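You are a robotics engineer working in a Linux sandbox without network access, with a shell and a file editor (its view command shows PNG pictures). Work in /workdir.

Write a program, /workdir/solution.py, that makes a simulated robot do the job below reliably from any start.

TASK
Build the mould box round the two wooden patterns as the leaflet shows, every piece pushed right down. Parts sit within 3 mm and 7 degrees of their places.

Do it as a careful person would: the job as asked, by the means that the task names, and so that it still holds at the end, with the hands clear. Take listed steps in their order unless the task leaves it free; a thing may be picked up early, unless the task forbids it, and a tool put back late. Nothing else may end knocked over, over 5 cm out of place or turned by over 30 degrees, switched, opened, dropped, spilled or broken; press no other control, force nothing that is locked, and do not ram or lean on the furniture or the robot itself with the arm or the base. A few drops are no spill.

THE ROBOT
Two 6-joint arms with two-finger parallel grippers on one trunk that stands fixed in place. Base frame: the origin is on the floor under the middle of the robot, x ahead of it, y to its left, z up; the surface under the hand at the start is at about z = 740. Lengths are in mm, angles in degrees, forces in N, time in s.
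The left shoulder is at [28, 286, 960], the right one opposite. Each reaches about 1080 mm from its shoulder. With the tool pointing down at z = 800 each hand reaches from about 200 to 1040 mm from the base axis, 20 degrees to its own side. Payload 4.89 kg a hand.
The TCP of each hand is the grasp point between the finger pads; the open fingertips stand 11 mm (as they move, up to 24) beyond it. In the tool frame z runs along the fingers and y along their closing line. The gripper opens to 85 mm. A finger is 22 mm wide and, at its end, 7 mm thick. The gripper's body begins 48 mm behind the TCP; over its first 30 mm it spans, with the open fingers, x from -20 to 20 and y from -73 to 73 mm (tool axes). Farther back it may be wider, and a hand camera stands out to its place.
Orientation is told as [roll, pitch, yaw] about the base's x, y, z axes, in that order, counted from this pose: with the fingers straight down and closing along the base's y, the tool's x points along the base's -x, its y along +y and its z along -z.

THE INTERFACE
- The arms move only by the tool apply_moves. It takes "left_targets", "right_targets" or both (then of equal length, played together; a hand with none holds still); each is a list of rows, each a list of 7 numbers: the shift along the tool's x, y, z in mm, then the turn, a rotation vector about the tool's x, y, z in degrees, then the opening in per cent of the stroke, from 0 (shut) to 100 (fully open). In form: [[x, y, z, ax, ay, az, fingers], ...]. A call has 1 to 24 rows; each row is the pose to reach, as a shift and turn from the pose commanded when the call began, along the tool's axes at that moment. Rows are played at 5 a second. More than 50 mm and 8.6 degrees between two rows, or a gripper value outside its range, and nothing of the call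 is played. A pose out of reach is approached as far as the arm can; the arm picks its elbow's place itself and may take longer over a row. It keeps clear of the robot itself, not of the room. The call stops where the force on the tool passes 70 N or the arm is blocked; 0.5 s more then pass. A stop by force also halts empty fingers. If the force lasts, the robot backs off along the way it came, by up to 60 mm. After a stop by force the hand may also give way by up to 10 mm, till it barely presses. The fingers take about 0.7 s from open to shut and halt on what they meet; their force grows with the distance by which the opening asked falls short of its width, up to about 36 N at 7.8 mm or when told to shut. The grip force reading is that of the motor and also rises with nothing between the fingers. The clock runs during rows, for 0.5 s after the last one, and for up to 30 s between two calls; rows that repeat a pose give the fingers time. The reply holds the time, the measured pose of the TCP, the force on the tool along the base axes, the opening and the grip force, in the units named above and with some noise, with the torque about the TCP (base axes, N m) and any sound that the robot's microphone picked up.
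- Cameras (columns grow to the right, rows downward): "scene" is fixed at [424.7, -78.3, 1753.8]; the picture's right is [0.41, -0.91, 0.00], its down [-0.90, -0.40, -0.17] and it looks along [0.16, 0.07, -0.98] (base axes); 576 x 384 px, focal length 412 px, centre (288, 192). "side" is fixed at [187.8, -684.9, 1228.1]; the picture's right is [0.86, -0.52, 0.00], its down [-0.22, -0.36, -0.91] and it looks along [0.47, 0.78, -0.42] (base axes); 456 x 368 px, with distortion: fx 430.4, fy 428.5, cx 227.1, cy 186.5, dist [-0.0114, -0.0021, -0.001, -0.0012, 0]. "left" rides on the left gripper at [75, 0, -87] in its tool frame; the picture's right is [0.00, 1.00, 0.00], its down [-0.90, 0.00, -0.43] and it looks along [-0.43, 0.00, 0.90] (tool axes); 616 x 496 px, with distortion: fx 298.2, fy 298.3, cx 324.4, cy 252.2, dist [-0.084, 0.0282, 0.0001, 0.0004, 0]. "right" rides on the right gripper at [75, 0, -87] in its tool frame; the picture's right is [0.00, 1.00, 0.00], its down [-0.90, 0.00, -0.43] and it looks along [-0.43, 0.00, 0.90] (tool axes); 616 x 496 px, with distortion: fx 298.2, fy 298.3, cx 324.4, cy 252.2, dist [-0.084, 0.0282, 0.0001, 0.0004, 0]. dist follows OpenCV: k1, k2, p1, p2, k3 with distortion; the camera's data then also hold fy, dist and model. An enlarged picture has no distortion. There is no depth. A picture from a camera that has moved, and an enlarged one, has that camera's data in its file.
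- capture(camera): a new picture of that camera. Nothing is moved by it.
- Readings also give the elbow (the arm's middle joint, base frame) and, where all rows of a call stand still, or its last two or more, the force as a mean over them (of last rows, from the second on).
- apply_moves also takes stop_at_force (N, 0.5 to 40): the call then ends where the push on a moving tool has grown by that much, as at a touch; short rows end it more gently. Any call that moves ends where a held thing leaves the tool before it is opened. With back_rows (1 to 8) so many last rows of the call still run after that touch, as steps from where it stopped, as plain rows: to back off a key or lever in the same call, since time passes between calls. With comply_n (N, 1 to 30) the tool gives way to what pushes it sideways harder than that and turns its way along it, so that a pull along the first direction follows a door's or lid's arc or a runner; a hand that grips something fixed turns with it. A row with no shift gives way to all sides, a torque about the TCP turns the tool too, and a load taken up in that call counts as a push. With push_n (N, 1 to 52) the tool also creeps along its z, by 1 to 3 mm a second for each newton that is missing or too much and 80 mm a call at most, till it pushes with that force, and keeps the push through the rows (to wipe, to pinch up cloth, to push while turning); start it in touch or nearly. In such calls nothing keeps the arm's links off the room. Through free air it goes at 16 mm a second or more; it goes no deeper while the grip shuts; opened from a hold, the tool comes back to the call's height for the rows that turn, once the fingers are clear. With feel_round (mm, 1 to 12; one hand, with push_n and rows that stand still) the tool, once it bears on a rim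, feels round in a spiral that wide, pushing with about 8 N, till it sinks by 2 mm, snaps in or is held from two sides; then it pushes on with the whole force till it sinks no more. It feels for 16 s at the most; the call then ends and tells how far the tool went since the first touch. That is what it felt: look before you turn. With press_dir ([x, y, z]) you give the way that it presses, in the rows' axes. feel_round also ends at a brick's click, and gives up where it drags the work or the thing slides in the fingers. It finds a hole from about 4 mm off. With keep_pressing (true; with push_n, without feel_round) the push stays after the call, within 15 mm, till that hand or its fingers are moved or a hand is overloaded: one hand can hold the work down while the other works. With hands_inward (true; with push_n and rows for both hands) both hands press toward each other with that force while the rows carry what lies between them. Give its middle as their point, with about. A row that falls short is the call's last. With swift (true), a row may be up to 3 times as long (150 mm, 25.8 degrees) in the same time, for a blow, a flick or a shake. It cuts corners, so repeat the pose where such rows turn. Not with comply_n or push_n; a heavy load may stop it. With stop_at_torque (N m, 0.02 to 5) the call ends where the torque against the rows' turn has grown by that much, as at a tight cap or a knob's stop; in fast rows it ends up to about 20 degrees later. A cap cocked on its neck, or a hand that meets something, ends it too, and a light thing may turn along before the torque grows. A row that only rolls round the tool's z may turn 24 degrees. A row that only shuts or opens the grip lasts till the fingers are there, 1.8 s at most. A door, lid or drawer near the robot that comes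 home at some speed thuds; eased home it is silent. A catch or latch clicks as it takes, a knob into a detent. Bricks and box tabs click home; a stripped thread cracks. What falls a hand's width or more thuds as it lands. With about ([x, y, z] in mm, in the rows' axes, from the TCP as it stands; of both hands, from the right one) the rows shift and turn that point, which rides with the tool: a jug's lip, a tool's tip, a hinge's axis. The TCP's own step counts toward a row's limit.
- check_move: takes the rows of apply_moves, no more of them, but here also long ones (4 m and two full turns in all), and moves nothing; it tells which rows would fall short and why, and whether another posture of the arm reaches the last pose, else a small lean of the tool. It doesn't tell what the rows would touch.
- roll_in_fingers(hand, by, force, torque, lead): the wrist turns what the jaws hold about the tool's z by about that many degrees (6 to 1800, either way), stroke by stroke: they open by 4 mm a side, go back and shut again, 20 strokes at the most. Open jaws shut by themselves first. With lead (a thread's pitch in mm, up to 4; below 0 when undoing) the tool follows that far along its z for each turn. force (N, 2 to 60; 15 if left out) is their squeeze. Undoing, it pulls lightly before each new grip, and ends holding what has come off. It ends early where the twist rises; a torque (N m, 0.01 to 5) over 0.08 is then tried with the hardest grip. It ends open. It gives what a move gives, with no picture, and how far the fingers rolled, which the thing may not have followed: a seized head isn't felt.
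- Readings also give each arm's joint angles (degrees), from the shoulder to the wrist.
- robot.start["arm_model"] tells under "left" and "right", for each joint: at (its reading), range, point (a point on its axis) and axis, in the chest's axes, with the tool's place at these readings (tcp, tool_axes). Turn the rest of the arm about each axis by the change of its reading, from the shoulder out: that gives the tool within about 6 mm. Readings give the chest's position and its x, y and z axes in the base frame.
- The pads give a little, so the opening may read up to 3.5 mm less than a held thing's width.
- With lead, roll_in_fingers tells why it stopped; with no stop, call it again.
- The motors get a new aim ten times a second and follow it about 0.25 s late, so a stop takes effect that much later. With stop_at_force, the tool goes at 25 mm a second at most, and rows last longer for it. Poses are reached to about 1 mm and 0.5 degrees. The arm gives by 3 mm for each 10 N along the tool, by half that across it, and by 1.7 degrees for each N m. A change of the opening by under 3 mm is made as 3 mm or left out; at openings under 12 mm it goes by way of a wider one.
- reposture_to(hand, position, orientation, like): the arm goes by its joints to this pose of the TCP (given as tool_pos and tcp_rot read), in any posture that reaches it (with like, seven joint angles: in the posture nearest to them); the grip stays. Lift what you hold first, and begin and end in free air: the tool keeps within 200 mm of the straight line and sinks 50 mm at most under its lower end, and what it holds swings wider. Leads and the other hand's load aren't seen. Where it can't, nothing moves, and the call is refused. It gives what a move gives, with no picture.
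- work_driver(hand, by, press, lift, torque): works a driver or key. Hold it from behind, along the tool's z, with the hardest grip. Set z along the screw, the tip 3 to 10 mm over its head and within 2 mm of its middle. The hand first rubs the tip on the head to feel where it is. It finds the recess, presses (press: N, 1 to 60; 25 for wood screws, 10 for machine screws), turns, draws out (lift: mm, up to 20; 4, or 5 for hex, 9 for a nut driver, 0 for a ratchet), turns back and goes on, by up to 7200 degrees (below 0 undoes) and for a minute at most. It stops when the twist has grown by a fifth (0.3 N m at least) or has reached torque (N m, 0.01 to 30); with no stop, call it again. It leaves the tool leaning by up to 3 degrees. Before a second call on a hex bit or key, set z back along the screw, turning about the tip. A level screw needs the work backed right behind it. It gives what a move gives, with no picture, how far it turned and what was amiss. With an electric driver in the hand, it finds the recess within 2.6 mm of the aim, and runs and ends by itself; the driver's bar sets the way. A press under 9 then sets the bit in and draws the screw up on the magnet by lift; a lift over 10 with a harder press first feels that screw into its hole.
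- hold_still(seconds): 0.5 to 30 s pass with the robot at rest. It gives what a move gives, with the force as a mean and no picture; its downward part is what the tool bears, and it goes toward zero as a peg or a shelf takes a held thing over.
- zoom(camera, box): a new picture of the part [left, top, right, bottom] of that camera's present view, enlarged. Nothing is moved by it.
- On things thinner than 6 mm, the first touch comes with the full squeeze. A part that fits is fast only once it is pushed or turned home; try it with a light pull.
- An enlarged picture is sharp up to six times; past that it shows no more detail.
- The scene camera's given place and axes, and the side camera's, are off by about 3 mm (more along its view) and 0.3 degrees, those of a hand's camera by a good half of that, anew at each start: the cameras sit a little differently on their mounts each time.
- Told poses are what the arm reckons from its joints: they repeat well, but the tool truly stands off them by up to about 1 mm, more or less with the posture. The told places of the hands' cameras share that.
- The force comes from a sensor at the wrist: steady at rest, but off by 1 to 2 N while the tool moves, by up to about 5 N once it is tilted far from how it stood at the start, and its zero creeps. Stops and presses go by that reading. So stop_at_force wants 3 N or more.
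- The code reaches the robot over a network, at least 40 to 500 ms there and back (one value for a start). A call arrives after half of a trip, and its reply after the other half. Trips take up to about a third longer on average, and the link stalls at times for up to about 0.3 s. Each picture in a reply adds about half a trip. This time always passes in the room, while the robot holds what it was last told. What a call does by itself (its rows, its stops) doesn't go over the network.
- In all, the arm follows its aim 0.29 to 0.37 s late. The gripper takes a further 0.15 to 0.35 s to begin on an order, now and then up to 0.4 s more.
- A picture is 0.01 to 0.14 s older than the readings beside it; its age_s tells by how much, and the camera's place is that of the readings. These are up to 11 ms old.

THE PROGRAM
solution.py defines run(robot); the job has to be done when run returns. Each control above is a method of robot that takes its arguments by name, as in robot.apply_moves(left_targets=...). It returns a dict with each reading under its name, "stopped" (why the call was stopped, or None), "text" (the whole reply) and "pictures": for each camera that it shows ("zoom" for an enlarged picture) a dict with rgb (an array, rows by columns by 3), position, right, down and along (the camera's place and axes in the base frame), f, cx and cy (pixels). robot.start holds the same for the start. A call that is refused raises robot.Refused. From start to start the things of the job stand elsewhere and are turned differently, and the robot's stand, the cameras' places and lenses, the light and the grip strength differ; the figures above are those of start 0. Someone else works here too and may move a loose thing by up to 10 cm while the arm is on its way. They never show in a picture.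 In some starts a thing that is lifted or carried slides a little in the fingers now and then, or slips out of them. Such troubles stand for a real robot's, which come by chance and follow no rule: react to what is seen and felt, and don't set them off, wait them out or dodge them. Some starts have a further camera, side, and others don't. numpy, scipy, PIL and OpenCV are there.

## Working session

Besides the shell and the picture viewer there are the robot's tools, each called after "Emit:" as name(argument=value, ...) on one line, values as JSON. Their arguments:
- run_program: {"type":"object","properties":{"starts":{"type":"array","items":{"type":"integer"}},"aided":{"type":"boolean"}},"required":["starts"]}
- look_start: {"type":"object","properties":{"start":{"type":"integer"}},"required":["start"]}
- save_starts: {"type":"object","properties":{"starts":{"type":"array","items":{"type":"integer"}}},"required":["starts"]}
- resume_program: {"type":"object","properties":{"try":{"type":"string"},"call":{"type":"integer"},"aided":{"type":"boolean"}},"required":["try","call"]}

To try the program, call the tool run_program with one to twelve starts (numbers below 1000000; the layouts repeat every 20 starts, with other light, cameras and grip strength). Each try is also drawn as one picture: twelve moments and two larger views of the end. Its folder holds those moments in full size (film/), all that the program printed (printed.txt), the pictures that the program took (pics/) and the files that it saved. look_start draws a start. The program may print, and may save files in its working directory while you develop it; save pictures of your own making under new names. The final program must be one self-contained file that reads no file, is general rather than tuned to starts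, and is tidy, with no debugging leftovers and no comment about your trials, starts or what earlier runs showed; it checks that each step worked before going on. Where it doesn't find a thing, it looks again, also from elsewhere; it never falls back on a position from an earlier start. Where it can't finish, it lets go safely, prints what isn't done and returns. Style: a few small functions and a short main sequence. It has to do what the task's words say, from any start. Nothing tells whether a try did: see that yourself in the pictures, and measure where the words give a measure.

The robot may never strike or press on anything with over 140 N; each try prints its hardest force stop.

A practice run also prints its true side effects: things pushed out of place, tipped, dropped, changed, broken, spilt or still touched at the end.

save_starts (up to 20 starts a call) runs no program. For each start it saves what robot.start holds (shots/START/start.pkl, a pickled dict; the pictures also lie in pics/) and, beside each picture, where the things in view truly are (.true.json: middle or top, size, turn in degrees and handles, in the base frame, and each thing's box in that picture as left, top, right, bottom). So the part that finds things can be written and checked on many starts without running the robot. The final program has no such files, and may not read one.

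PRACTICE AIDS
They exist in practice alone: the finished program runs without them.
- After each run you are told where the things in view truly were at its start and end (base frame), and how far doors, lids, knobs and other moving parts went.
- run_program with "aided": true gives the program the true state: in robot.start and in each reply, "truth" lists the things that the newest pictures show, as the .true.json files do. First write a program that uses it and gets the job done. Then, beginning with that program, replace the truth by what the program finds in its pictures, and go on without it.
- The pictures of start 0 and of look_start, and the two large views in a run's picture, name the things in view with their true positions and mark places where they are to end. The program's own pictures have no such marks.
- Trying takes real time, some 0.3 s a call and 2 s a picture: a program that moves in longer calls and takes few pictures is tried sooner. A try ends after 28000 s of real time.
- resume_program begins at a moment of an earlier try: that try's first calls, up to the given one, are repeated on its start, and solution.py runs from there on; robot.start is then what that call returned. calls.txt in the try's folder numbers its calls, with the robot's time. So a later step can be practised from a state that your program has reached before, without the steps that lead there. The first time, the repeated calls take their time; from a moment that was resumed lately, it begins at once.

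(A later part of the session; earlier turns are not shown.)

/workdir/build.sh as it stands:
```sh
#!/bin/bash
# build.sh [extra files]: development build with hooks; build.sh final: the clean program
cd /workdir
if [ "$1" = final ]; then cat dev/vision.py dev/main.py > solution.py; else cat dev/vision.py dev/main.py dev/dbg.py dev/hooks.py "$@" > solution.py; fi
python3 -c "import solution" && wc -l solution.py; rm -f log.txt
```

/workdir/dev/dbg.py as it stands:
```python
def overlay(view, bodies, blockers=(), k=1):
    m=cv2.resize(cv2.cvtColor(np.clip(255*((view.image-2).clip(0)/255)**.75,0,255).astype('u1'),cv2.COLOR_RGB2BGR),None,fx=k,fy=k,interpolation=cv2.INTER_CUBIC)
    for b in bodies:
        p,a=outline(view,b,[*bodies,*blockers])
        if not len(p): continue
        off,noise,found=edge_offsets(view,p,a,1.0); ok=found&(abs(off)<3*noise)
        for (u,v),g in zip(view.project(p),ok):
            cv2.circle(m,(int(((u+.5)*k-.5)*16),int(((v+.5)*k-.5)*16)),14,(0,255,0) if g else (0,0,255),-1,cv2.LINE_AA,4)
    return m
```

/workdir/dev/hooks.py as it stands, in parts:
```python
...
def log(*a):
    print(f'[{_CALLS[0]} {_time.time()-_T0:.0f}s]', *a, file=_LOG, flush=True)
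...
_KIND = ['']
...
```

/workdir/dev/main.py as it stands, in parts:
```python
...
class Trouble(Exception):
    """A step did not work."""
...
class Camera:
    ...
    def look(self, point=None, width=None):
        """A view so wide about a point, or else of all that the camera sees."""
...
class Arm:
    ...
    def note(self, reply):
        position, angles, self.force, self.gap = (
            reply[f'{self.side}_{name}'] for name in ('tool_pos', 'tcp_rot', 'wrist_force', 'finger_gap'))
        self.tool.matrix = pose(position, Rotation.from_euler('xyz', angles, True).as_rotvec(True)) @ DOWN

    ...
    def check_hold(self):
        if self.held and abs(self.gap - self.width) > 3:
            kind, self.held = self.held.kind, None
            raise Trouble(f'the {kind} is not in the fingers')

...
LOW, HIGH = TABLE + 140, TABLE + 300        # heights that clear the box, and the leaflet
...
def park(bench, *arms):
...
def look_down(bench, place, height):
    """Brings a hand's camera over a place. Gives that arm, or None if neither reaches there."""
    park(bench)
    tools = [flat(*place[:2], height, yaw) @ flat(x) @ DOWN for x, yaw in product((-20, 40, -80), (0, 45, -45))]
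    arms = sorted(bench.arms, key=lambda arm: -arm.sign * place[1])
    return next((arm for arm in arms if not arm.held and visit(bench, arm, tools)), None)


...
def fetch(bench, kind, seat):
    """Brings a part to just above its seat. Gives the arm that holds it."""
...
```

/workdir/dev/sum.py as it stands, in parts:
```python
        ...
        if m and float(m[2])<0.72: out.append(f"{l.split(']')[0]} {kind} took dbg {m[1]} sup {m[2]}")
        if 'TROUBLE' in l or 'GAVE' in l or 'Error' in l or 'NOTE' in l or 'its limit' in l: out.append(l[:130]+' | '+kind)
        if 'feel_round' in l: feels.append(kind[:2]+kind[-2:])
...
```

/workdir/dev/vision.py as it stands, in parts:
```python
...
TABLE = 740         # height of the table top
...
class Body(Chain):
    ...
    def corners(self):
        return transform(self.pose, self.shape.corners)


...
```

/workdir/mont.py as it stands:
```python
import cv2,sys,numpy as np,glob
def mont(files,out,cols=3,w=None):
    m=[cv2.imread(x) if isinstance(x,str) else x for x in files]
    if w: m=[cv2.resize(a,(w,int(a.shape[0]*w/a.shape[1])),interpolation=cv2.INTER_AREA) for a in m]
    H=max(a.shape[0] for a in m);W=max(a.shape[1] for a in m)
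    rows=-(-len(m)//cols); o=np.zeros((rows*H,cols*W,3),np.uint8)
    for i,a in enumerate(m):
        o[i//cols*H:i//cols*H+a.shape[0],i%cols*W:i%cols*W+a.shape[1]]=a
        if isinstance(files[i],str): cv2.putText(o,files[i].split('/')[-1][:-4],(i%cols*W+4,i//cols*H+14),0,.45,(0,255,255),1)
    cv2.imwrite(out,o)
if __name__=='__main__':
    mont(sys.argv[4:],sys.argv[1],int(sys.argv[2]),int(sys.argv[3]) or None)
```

```bash
cd /workdir && f(){ awk -v a=$2 -v b=$3 '{n=substr($1,2)+0} n>=a&&n<=b' runs/021_start$1/log.txt | sed 's/  */ /g; s/cams.*support/sup/; s/ T \[[^]]*\]//' | cut -c1-210; echo; }; f 24 184 204; f 25 28 45; f 30 184 202
```

```text
[185 245s] measure 52 off 75.47 base [ 481.36 98.16 739.44 0.03 -0.03 -166.79] hold [ 0.76 0.07 -0.05 -0.35 0.2 -0. ] part-seat [ 0.16 0.61 75.31 0.23 0.18 0.18] sup [0.97 1. 0.91 0.99]
[185 245s] insert home [482.16 97.34 842.89 0.37 -0.17 103.22]
[186 249s] r 1 {'stop_at_force': 20} [481.8, 97.5, 917.3] [0.0, -0.4, 103.4] F [0.7, 0.1, 0.2] gap 5.9 
[187 261s] r 24 {'stop_at_force': 12} [481.9, 98.1, 850.5] [0.0, -0.2, 103.4] F [-1.1, -0.7, 5.9] gap 5.9 
[188 266s] r 3 {'stop_at_force': 12} [481.9, 98.3, 843.8] [0.0, -0.1, 103.4] F [-1.8, -1.0, 9.9] gap 5.9 
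[189 270s] r 5 {'stop_at_force': 28} [482.0, 98.4, 837.0] [-0.1, -0.7, 103.4] F [-6.9, -2.2, 28.1] gap 5.9 
[191 274s] measure 53 off 4.99 base [ 482.02 98.22 739.49 0.01 -0.02 -166.78] hold [-1.17 0.09 2.19 0.07 2.14 -0.02] part-seat [-0.08 -0.05 -3.72 -0.05 1.43 0.17] sup [0.95 1. 0.93 0.7 ]
[191 274s] insert home [482.42 96.65 840.7 -0.05 -2.13 103.23]
[192 281s] r 1 {'stop_at_force': 20} [481.9, 97.6, 837.3] [-0.2, -1.8, 103.4] F [-0.6, 2.0, 2.3] gap 5.9 
[193 283s] r 1 {'stop_at_force': 12} [481.9, 97.5, 837.3] [-0.2, -1.8, 103.4] F [-1.1, 1.4, 2.5] gap 5.9 
[194 287s] r 5 {'stop_at_force': 34} [482.1, 98.0, 835.0] [-0.3, -2.2, 103.4] F [-6.2, -2.8, 28.2] gap 5.9 
[196 290s] measure 54 off 4.96 base [ 482.18 98.14 739.52 -0. 0.01 -166.78] hold [-2.4 0.15 4.12 0.22 3.45 0.06] part-seat [ 0.3 -0.12 -3.84 -0.08 1.25 0.22] sup [0.94 1. 0.93 0.72]
[196 290s] insert home [482.51 96.15 838.82 -0.22 -3.45 103.18]
[197 294s] r 1 {'stop_at_force': 20} [482.2, 97.0, 835.1] [-0.3, -3.4, 103.1] F [0.1, 2.5, 2.0] gap 5.9 
[198 296s] r 1 {'stop_at_force': 12} [482.3, 96.9, 835.1] [-0.2, -3.4, 103.1] F [0.2, 2.1, 2.1] gap 5.9 
[199 300s] r 6 {'stop_at_force': 40} [482.1, 97.4, 830.5] [-0.3, -3.9, 103.1] F [-4.7, -2.1, 28.2] gap 5.9 
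[201 303s] measure 55 off 0.6 base [ 481.56 98.21 739.58 0.02 -0.02 -166.8 ] hold [-3.34 0.05 12.74 0.09 4.2 -0.22] part-seat [ 0.14 -0.62 0.17 -0.22 0.27 -0.34] sup [0.96 1. 0.94 1. ]
[202 308s] r 2 [482.0, 97.4, 830.4] [-0.2, -3.9, 103.1] F [0.1, 0.4, -0.1] gap 11.9 
[203 310s] r 3 {'stop_at_force': 20} [482.9, 93.8, 861.8] [-0.2, -3.4, 103.1] F [0.0, 0.2, -0.3] gap 11.9 
[204 311s] r 2 {'stop_at_force': 20} [482.9, 93.6, 869.7] [-0.2, -3.9, 103.1] F [-0.4, 0.6, -0.6] gap 11.9 

[29 38s] measure 7 off 15.39 base [605.93 -9.33 739.91 -0.04 0.06 -5.28] hold [ 0.49 0.42 0.39 -0.42 -0.29 -0.02] part-seat [ 0.55 -0.18 15.26 0.24 -0.43 0.16] sup [0.97 0.95 0.96 1. ]
[29 38s] insert home [575.52 -7.2 834.55 0.36 0.33 -35.26]
[30 40s] l 1 {'stop_at_force': 20} [575.4, -7.6, 848.8] [0.3, 0.3, -35.7] F [0.6, 0.1, -0.1] gap 13.7 
[31 42s] l 7 {'stop_at_force': 12} [575.3, -7.5, 834.4] [0.3, 0.2, -35.6] F [-2.2, 1.0, 9.0] gap 13.7 
[32 44s] l 5 {'stop_at_force': 28} [576.1, -8.0, 831.7] [0.2, 0.0, -35.5] F [-7.6, 2.6, 32.8] gap 13.7 
[34 46s] measure 8 off 2.94 base [606.82 -8.3 739.86 -0.02 0.06 -5.27] hold [-0.77 0.2 5.03 0.06 -0.32 0.02] part-seat [-0.07 -2.1 1.84 0.31 -0.36 -0.21] sup [0.98 0.59 0.95 1. ]
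[34 46s] insert home [577.89 -6.28 829.85 -0.11 0.36 -35.29]
[35 49s] l 1 {'stop_at_force': 20} [576.9, -7.3, 831.2] [-0.5, 0.3, -35.2] F [-2.6, -3.0, 2.4] gap 13.7 
[36 50s] l 2 {'stop_at_force': 12} [576.9, -7.5, 831.1] [-0.3, 0.3, -35.1] F [-4.9, -0.9, 12.8] gap 13.7 
[37 52s] l 7 {'stop_at_force': 34} [576.8, -7.8, 830.7] [-0.2, 0.5, -35.0] F [-2.2, -0.1, 2.1] gap 13.7 STOP row 7 (left hand): force 
[39 54s] measure 9 off 1.78 base [605.96 -8.39 739.85 -0.04 0.03 -5.12] hold [-1.24 0.28 5.5 -0.04 -0.48 0.03] part-seat [-0.01 -1.26 1.35 -0.19 0.01 0.15] sup [0.93 0.56 0.96 0.97]
[39 54s] insert home [577.4 -6.95 829.35 -0.01 0.49 -35.15]
[40 56s] l 1 {'stop_at_force': 20} [577.0, -7.2, 830.9] [-0.3, 0.5, -35.6] F [-5.2, -4.3, 4.6] gap 13.7 
[41 58s] l 2 {'stop_at_force': 12} [577.0, -7.4, 830.9] [-0.1, 0.5, -35.5] F [-8.0, -3.7, 15.7] gap 13.7 
[42 60s] l 8 {'stop_at_force': 40} [577.0, -7.5, 830.7] [-0.3, 0.5, -35.4] F [-4.0, -2.6, 3.1] gap 13.7 STOP row 8 (left hand): force 
[44 63s] measure 10 off 1.8 base [606.49 -8.62 739.85 -0.04 0.07 -5.29] hold [-0.86 0.29 5.68 -0.17 -0.5 0.02] part-seat [-0.18 -1.2 1.5 -0.4 -0.04 -0.08] sup [0.96 0.66 0.96 1. ]
[45 65s] l 2 [577.0, -7.5, 830.8] [-0.5, 0.5, -35.4] F [0.3, -0.3, -0.1] gap 20.4 

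[184 274s] r 3 [525.4, 16.9, 956.7] [-0.1, 0.2, -5.2] F [0.1, -0.7, 0.0] gap 5.9 
[185 276s] r 3 {'stop_at_force': 10} [525.3, 16.9, 917.3] [0.3, -0.4, -5.2] F [-0.2, -0.4, 0.6] gap 5.9 
[185 276s] -- push_home 
[187 279s] measure 50 off 74.97 base [526.23 16.87 739.72 -0.01 0.01 -95.16] hold [ 0.54 -0.08 0.53 -0.05 0.12 0.06] part-seat [ 0.14 0.29 74.7 0.24 -0.29 0.02] sup [0.91 0.95 0.92 0.99]
[187 279s] insert home [525.55 16.92 842.6 0.06 -0.11 -5.22]
[188 281s] r 1 {'stop_at_force': 20} [525.3, 16.9, 916.0] [-0.3, -0.3, -5.2] F [0.1, -0.4, 0.0] gap 5.9 
[189 288s] r 24 {'stop_at_force': 12} [526.6, 17.2, 877.3] [-0.2, -0.5, -5.3] F [0.2, -0.3, 1.1] gap 5.9 STOP row 17 (right hand): force 
[190 321s] r 1 {'push_n': 25, 'feel_round': 3} [528.7, 16.5, 868.1] [0.3, -0.4, -5.1] F [0.6, -0.5, 2.4] gap 5.9 STOP row 1 (right hand): it sank and bears again, or is held from two sides {'the right tool went
[191 324s] r 10 {'stop_at_force': 12} [528.8, 16.5, 868.1] [0.3, -0.3, -5.1] F [0.7, 0.3, 1.3] gap 5.9 STOP row 4 (right hand): force 
[192 328s] r 14 {'stop_at_force': 28} [528.7, 16.8, 867.8] [0.3, -0.3, -5.1] F [-0.5, 0.5, 0.0] gap 5.9 STOP row 6 (right hand): force 
[194 333s] measure 51 off 25.74 base [530.1 16.77 740.2 -0.32 0.13 -95.2 ] hold [ 2.55 -0.16 1.13 -0.35 0.18 -0.15] part-seat [ 1.26 0.26 25.35 -0.17 -0.45 -0.05] sup [0.78 0.95 0.78 0.98]
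[194 333s] insert home [527.86 16.44 842.48 0.47 0.15 -5.05]
[195 339s] r 1 {'stop_at_force': 20} [528.3, 16.8, 867.9] [0.3, -0.1, -5.1] F [0.4, -1.0, 3.0] gap 5.9 
[196 345s] r 10 {'stop_at_force': 12} [526.7, 16.9, 843.7] [0.4, 0.4, -5.1] F [-2.5, 0.6, 1.5] gap 5.9 STOP row 10 (right hand): force 
[197 349s] r 7 {'stop_at_force': 34} [526.3, 17.2, 843.0] [0.4, 0.0, -5.1] F [-2.5, 0.1, 0.5] gap 5.9 STOP row 7 (right hand): force 
[199 353s] measure 52 off 0.93 base [526.5 17.33 739.8 -0.03 0.09 -95.09] hold [ 0.91 -0.15 0.75 -0.32 0. -0.15] part-seat [ 0.71 0.28 0.55 -0.01 -0.03 -0.16] sup [0.95 1. 0.97 0.98]
[200 359s] r 2 [528.4, 16.4, 842.8] [0.3, 0.0, -5.1] F [0.0, -0.2, 0.5] gap 11.9 
[201 360s] r 3 {'stop_at_force': 20} [528.0, 15.7, 887.7] [0.3, 0.0, -5.1] F [0.1, -0.3, -0.4] gap 11.9 
```

View /workdir/start0/pics/000_scene.png

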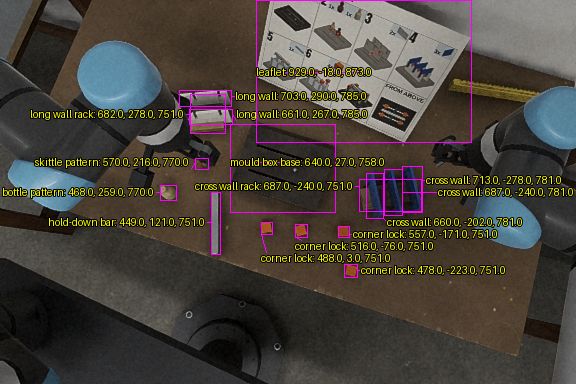

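```bash
cd /workdir && for s in 20 21 26 28; do grep -B2 -A0 "not in the fingers" runs/021_start$s/log.txt | sed 's/  */ /g; s/ T \[[^]]*\]//' | cut -c1-230; done; f(){ awk -v a=$2 -v b=$3 '{n=substr($1,2)+0} n>=a&&n<=b' runs/021_start$1/log.txt | sed 's/  */ /g; s/cams.*support/sup/; s/ T \[[^]]*\]//' | cut -c1-170; echo; }; f 28 303 345;  f 26 436 460 | grep -v " [lr] [0-9]"; ls pics | head; ls dev
```

```text
[129 188s] l 2 {'stop_at_force': 25} [703.0, 289.7, 843.3] [-0.1, 0.5, -60.7] F [0.3, -0.4, -1.5] gap 5.9 
[130 191s] l 6 [702.5, 290.0, 957.9] [-0.1, 0.5, -60.7] F [-0.3, -0.3, -0.7] gap 0.0 STOP row 6 (left hand): the held thing left the tool {'heard': 'thud'}
[130 191s] TROUBLE in pick the long wall is not in the fingers
--
[152 225s] l 2 {'stop_at_force': 25} [692.4, 308.4, 842.8] [-0.1, -0.1, -60.3] F [-0.1, -0.3, -1.5] gap 5.9 
[153 227s] l 6 [692.0, 308.2, 936.1] [-0.1, -0.1, -60.3] F [0.5, 0.0, -0.5] gap 0.0 STOP row 5 (left hand): the held thing left the tool 
[153 227s] TROUBLE in pick the long wall is not in the fingers
--
[324 587s] l 2 [449.8, 121.3, 775.9] [0.3, -0.2, 25.5] F [-0.5, 0.2, -0.3] gap 0.0 
[324 587s] took 76 [449.4 121.23 740. 0. 0. 25.49] support 1.0 tool [449.7 121.28 775.92 0.23 -0.03 50.5 ]
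[324 587s] TROUBLE in pick the bar is not in the fingers
[242 466s] r 2 {'stop_at_force': 25} [412.0, -211.0, 843.2] [0.1, -0.3, -27.8] F [-0.7, -1.2, 0.1] gap 5.9 
[243 468s] r 6 [413.0, -211.3, 948.0] [0.1, -0.3, -27.8] F [-0.3, -0.7, 0.0] gap 0.0 STOP row 5 (right hand): the held thing left the tool 
[243 468s] TROUBLE in pick the cross wall is not in the fingers
[54 55s] l 2 [571.2, 353.0, 808.8] [-0.3, -0.2, -31.1] F [-0.9, 0.4, -0.1] gap 0.0 
[54 55s] took 15 [571.26 352.67 740. 0. 0. -1.11] support 0.89 tool [571.22 352.92 808.81 -0.27 -0.01 -6.1 ]
[54 55s] TROUBLE in pick the skittle is not in the fingers
--
[443 706s] r 6 [789.0, -242.6, 917.1] [0.2, 0.2, -1.1] F [-0.8, -0.1, -0.6] gap 23.9 
[445 708s] r 13 [702.5, -152.3, 916.6] [-0.2, -0.3, -6.8] F [-0.4, 0.6, 0.3] gap 0.0 STOP row 7 (right hand): the held thing left the tool {'heard': 'thud'}
[445 708s] TROUBLE in fetch the lock is not in the fingers
[297 526s] l 2 {'stop_at_force': 25} [391.0, 9.0, 795.9] [0.0, 0.0, 59.8] F [0.5, 0.4, -0.8] gap 16.1 
[298 527s] l 6 [390.9, 9.1, 875.2] [-0.2, 0.0, 59.8] F [-0.2, 0.3, -0.3] gap 0.0 STOP row 4 (left hand): the held thing left the tool 
[298 527s] TROUBLE in pick the bar is not in the fingers
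[303 533s] -- regrip 
[305 536s] l 15 [582.9, 53.0, 949.9] [0.0, 0.1, 0.2] F [-0.1, 1.1, 0.2] gap 85.2 
[306 538s] -- fetch 
[306 538s] -- pick 
[307 539s] l 2 [583.1, 53.3, 950.0] [-0.1, 0.0, 0.2] F [-0.1, 0.8, 0.3] gap 85.2 
[308 541s] l 15 [452.4, 600.4, 1070.5] [0.0, 0.0, -0.3] F [-0.1, 0.5, 0.4] gap 85.2 
[309 542s] l 2 [450.4, 600.3, 1069.5] [0.1, 0.0, 0.2] F [-0.7, 0.1, 0.7] gap 85.2 
[310 543s] found bar [321.76 46.5 748.23 90.02 -0.02 60.8 ] support 0.98 77
[312 545s] l 16 [300.4, 46.3, 949.3] [0.1, 0.0, 0.2] F [-0.3, 1.3, 0.5] gap 85.2 
[313 547s] found bar [318.82 49.39 747.18 89.95 -0.03 61. ] support 0.92 78
[313 547s] found lock [ 369.55 -102.17 739.72 -0.07 -0.02 -2.4 ] support 0.99 
[313 547s] found lock [347.01 159.36 739.01 0. -0.04 20.24] support 0.89 
[313 547s] take left [318.82 49.39 747.18 89.95 -0.03 61. ] ['lock', 'lock']
[315 550s] l 11 [345.1, 73.9, 890.8] [-0.1, 0.0, 61.0] F [-0.1, 0.0, 0.5] gap 34.3 
[316 552s] l 3 {'stop_at_force': 10} [345.0, 74.1, 815.5] [-0.1, 0.0, 60.9] F [-0.8, 1.3, 0.9] gap 34.3 
[318 553s] l 2 {'stop_at_force': 8} [345.3, 73.8, 794.4] [-0.1, 0.0, 60.9] F [0.4, 0.9, 0.5] gap 34.3 
[319 554s] l 2 {'stop_at_force': 8} [345.1, 73.2, 765.7] [-0.1, 0.0, 60.9] F [-0.5, 0.3, 0.5] gap 34.3 
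[320 555s] l 2 [345.1, 73.2, 765.7] [0.0, 0.0, 60.9] F [-0.5, 0.3, 0.6] gap 22.1 
[320 555s] took 79 [318.87 49.34 748. 90. 0. 60.9 ] support 0.95 tool [345.08 73.32 765.85 -0.01 -0.02 85.9 ]
[321 556s] l 2 {'stop_at_force': 25} [345.2, 73.4, 786.3] [-0.1, -0.1, 60.9] F [0.3, 0.9, -1.4] gap 22.1 
[322 558s] l 6 [344.5, 73.5, 906.5] [0.0, -0.1, 60.9] F [0.1, 1.0, -1.5] gap 22.1 
[322 558s] -- hand_over NOTE
[325 562s] l 17 [430.3, 0.2, 939.9] [-45.0, 0.0, -30.1] F [-0.6, -0.5, -0.4] gap 22.1 
[326 564s] r 14 [345.9, -76.7, 1021.7] [44.8, 0.0, -30.0] F [0.7, -1.9, 0.4] gap 85.2 
[326 564s] take right [398.3 12.79 919.18 45. 0. -30.1 ] ['hand']
[328 566s] r 4 [367.7, -40.2, 978.9] [44.8, 0.0, -30.0] F [0.2, -1.5, 0.7] gap 28.1 
[330 568s] r 2 {'stop_at_force': 8} [378.1, -25.7, 964.0] [45.2, -0.2, -30.5] F [0.6, -1.4, 0.4] gap 28.1 
[331 570s] r 2 {'stop_at_force': 8} [387.9, -8.6, 944.1] [45.1, -0.2, -30.0] F [1.1, -1.7, 0.9] gap 28.1 
[332 571s] r 2 [387.8, -8.8, 944.0] [45.0, -0.1, -30.0] F [1.4, -1.9, 0.4] gap 16.1 
[332 571s] took 80 [400.57 13.38 919.02 45.02 -0.17 -30.17] support 0.88 tool [387.81 -8.69 944.14 38.92 -22.64 -54.98]
[333 573s] l 2 [430.5, 0.2, 939.7] [-44.9, 0.0, -30.0] F [0.0, -1.4, 0.5] gap 28.1 
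[334 576s] l 3 {'stop_at_force': 20} [446.3, 27.4, 972.0] [-44.9, 0.0, -30.0] F [-0.5, -1.8, 1.5] gap 28.1 
[335 577s] l 2 [446.3, 27.4, 971.9] [-44.9, 0.0, -30.0] F [-0.7, -1.8, 1.2] gap 28.1 
[336 581s] l 15 [451.1, 599.9, 1069.0] [0.0, 0.0, -0.2] F [-0.4, -0.4, 0.3] gap 84.7 
[338 587s] r 16 [601.0, 57.1, 916.1] [0.1, 0.1, 49.6] F [0.8, -0.3, -0.3] gap 16.1 
[340 590s] l 15 [578.1, 318.5, 1071.4] [0.1, -20.0, -84.9] F [-0.7, -0.8, 0.2] gap 84.7 
[342 594s] measure 81 off 55.84 base [ 601.85 60.02 739.9 0.02 -0.01 -130.32] hold [ 0.95 0.03 1.2 -0.97 0.11 -0.21] part-seat [ 1.91 1.21 55.43 -0.32 -1.33 179.7 ] sup [
[343 596s] r 3 [601.0, 59.1, 914.6] [0.5, -0.1, 49.6] F [0.6, -0.7, 0.2] gap 16.1 
[344 598s] r 3 {'stop_at_force': 10} [602.1, 58.5, 875.6] [1.0, -0.3, 50.1] F [1.4, -0.1, 0.0] gap 16.1 
[344 598s] -- push_home 

[441 703s] took 120 [ 789.87 -242.99 740. 0. 0. -0.95] support 0.98 tool [ 789.57 -243.05 777.1 0.03 0.1 -26.06]
[445 708s] TROUBLE in fetch the lock is not in the fingers
[445 708s] -- withdraw 
[450 713s] -- regrip 
[453 716s] -- fetch 
[453 716s] -- pick 
[456 720s] found lock [ 731.07 -181.61 740. -0. -0.01 -3. ] support 0.88 121
[459 725s] found lock [ 734.61 -185.81 739.36 -0.05 0.01 84.71] support 1.00 122
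[459 725s] take right [ 734.61 -185.81 739.36 -0.05 0.01 84.71] []

basic.py
dbg.py
hooks.py
load.py
main.py
main_v1.py
meas.py
sum.py
t_col.py
t_find.py
t_mask.py
truth.py
vision.py
vision_v1.py
```

```bash
cd /workdir && ls shots/3 shots/3/pics; python3 -c "
import json,glob
d=json.load(open(glob.glob('shots/3/pics/*scene*.true.json')[0]))
print(type(d), len(d))
for x in (d if isinstance(d,list) else list(d.values())[0])[:4]: print(x)
"; cat dev/load.py; sed -n 1,40p dev/truth.py; ls runs | head -30 | tr '\n' ' '; ls runs/021_start28 | grep -v dbg; ls runs/021_start28/pics | head -3
```

```text
shots/3:
pics
start.pkl

shots/3/pics:
000_left.json
000_left.png
000_left.true.json
000_right.json
000_right.png
000_right.true.json
000_scene.json
000_scene.png
000_scene.true.json
000_side.json
000_side.png
000_side.true.json
<class 'dict'> 2
import json,sys,pickle; sys.path.insert(0,'/workdir')
exec(open('/workdir/dev/vision.py').read()+open('/workdir/dev/main.py').read()+open('/workdir/dev/dbg.py').read())
from mont import mont
np.set_printoptions(precision=2,suppress=True,linewidth=200)
def pic(path):
    d=json.load(open(path+'.json')); d['rgb']=cv2.cvtColor(cv2.imread(path+'.png'),cv2.COLOR_BGR2RGB); return d
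import json,numpy as np
NAMES={'mould box base':'base','bottle pattern':'bottle','skittle pattern':'skittle','long wall':'long wall','cross wall':'cross wall','hold-down bar':'bar','corner lock':'lock','leaflet':'leaflet','long wall rack':'long rack','cross wall rack':'cross rack'}
def truth(n):
    out={}
    for cam in('scene','side','left','right'):
        try: t=json.load(open(f'/workdir/shots/{n%20}/pics/000_{cam}.true.json'))['things']
        except FileNotFoundError: continue
        for x in t: out[(NAMES.get(x['name'],x['name']),*x['centre'])]=x['yaw']
    return [(k[0],np.array(k[1:]),y) for k,y in out.items()]
002_start0 003_start0 005_start0 006_start0 007_start0 008_start0 008_start5 009_start0 009_start1 009_start2 009_start3 009_start4 009_start5 009_start6 009_start7 009_start8 009_start9 011_start0 012_start0 013_start0 013_start1 014_start0 015_start0 015_start3 016_start3 017_start1 017_start2 017_start3 017_start4 017_start5 calls.txt
film.png
log.txt
printed.txt
solution.pyTraceback (most recent call last):
  File "<string>", line 5, in <module>
    for x in (d if isinstance(d,list) else list(d.values())[0])[:4]: print(x)
             ~~~~~~~~~~~~~~~~~~~~~~~~~~~~~~~~~~~~~~~~~~~~~~~~~~^^^^
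TypeError: 'float' object is not subscriptable
ls: cannot access 'runs/021_start28/pics': No such file or directory
```

```bash
cd /workdir && head -c 900 shots/3/pics/000_scene.true.json | tr -d ' \n'; echo; cat > dev/drop.py <<'E'


# ================= practice harness: opens the fingers on the way, to test the recovery
import random as _random
_DROP = [None]; _BENCH = [None]; _DROPPED = [0]; _RNG = _random.Random(); _ND = [0]
_NAMES = {'bottle': 'bottle pattern', 'skittle': 'skittle pattern', 'bar': 'hold-down bar', 'lock': 'corner lock'}
_play = Arm.play
def _p(self, poses, **ways):
    if self.held and _DROP[0] is not None:
        if _DROP[0] < len(poses):
            k, _DROP[0] = _DROP[0], None
            rows = self.rows((poses + poses[-1:] * 3)[:k + 3])
            for r in rows[self.side + '_targets'][k:]: r[6] = min(100, (self.gap + 10) / .85)
            self.note(self.robot.apply_moves(**rows)); self.aim = self.tool.matrix
            _play(self, [self.aim] * 2); _DROPPED[0] = self.aim[:3, 3].copy()
            log('NOTE dropped at', self.aim[:3, 3])
            self.check_hold()
        _DROP[0] -= len(poses)
    return _play(self, poses, **ways)
Arm.play = _p
def _collect(bench, kind):
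    spy = bench.scene.robot; park(bench); bench.scene.look()
    data = {'kind': kind, 'scene': spy.last['pictures']['zoom'], 'scene_table': bench.scene.whole.table, 'views': [],
            'box': [(b.kind, b.pose) for b in bench.box + bench.leaflet]}
    things = [t for t in spy.last.get('truth', []) if t['name'] == _NAMES.get(kind, kind)]
    things = [t for t in things if not any(b.kind == kind and np.linalg.norm(b.corners.mean(0)[:2] - t['centre'][:2]) < 8 for b in bench.box)]
    new = [t for t in things if not any(np.linalg.norm(np.subtract(t['centre'], u['centre'])) < 3 for u in _BEFORE)]
    data['truth'] = spy.last.get('truth'); data['new'] = new
    log('NOTE truth', [{k: v for k, v in t.items() if k not in ('box', 'name')} for t in new])
    if new:
        c = np.array(new[0]['centre'], float)
        for dy in (0, 80, -80):
            arm = look_down(bench, c + (0, dy, 0), LOW + 70)
            if arm:
                arm.camera.look(np.r_[c[:2], TABLE + 20], 330)
                data['views'].append((spy.last['pictures']['zoom'], arm.camera.error.matrix, arm.camera.whole.table, arm.side, arm.tool.matrix))
                data['truth'] += spy.last['truth']
        _ND[0] += 1; _pickle.dump(data, open(f'fall_{_ND[0]:02d}.pkl', 'wb'))
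_BEFORE = []
_withdraw = withdraw
def withdraw(bench, keep_hold):
    _withdraw(bench, keep_hold)
    if _DROPPED[0] is not 0:
        _DROPPED[0] = 0
        if _COLLECT: _collect(bench, _KIND[0])
_add = add; _STEP = [0]; _FAILED = [0]
def add(bench, kind, seat):
    spy = bench.scene.robot
    if not _STEP[0]:
        _RNG.seed(int(spy.start['pictures']['scene']['rgb'].astype(int).sum())); _FIRST.append(_RNG.choice(_FIRSTS)); log('NOTE first', _FIRST)
    i = _STEP[0]; _STEP[0] += 1
    if _FIRST[0] <= i < _FIRST[0] + _COUNT:
        if _COLLECT: park(bench); bench.scene.look(); _BEFORE[:] = spy.last['truth']
        _DROP[0] = _RNG.randint(*_ROWS)
    elif i >= _FIRST[0] + _COUNT and _QUIT: raise Trouble('harness done')
    if _FAILED[0]:
        try: fetch(bench, kind, seat)
        except Trouble: pass
        return withdraw(bench, False)
    try: _add(bench, kind, seat)
    except Trouble:
        if not _COLLECT: raise
        _FAILED[0] = 1; withdraw(bench, False)
_FIRST = []
E
sed -i 's/_DROPPED\[0\] is not 0/np.any(_DROPPED[0])/' dev/drop.py
echo "_COLLECT, _QUIT, _FIRSTS, _COUNT, _ROWS = True, True, (0, 0, 1, 2, 3, 4, 5, 6, 7), 5, (4, 22)" > dev/cfg.py
sed -i "s/out.append(l\[:130\]/out.append(re.sub(' +',' ',l)[:170]/" dev/sum.py
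./build.sh dev/drop.py dev/cfg.py
```

```text
{"time_s":0.0,"things":[{"name":"mouldboxbase","centre":[554.0,129.0,758.0],"size":[220.0,160.0,36.0],"yaw":-87.0,"tilt":0,"foot_top_z":[740.0,776.0],"box":[246,105,339,191]},{"name":"bottlepattern","centre":[351.0,241.0,770.0],"size":[32.0,31.0,60.0],"yaw":-179.0,"tilt":0,"foot_top_z":[740.0,800.0],"box":[209,160,222,175]},{"name":"skittlepattern","centre":[341.0,321.0,770.0],"size":[33.0,33.0,60.0],"yaw":-7.0,"tilt":0,"foot_top_z":[740.0,800.0],"box":[187,143,200,158]},{"name":"longwall","centre":[489.0,365.0,785.0],"size":[160.0,6.0,78.0],"yaw":-95.0,"tilt":0,"foot_top_z":[746.0,824.0],"box":[201,79,239,130]},{"name":"longwall","centre":[537.0,360.0,785.0],"size":[160.0,6.0,78.0],"yaw":-95.0,"tilt":0,"foot_top_z":[746.0,824.0],"box":[214,70,252,121]},{"name":"crossw
1135 solution.py
```

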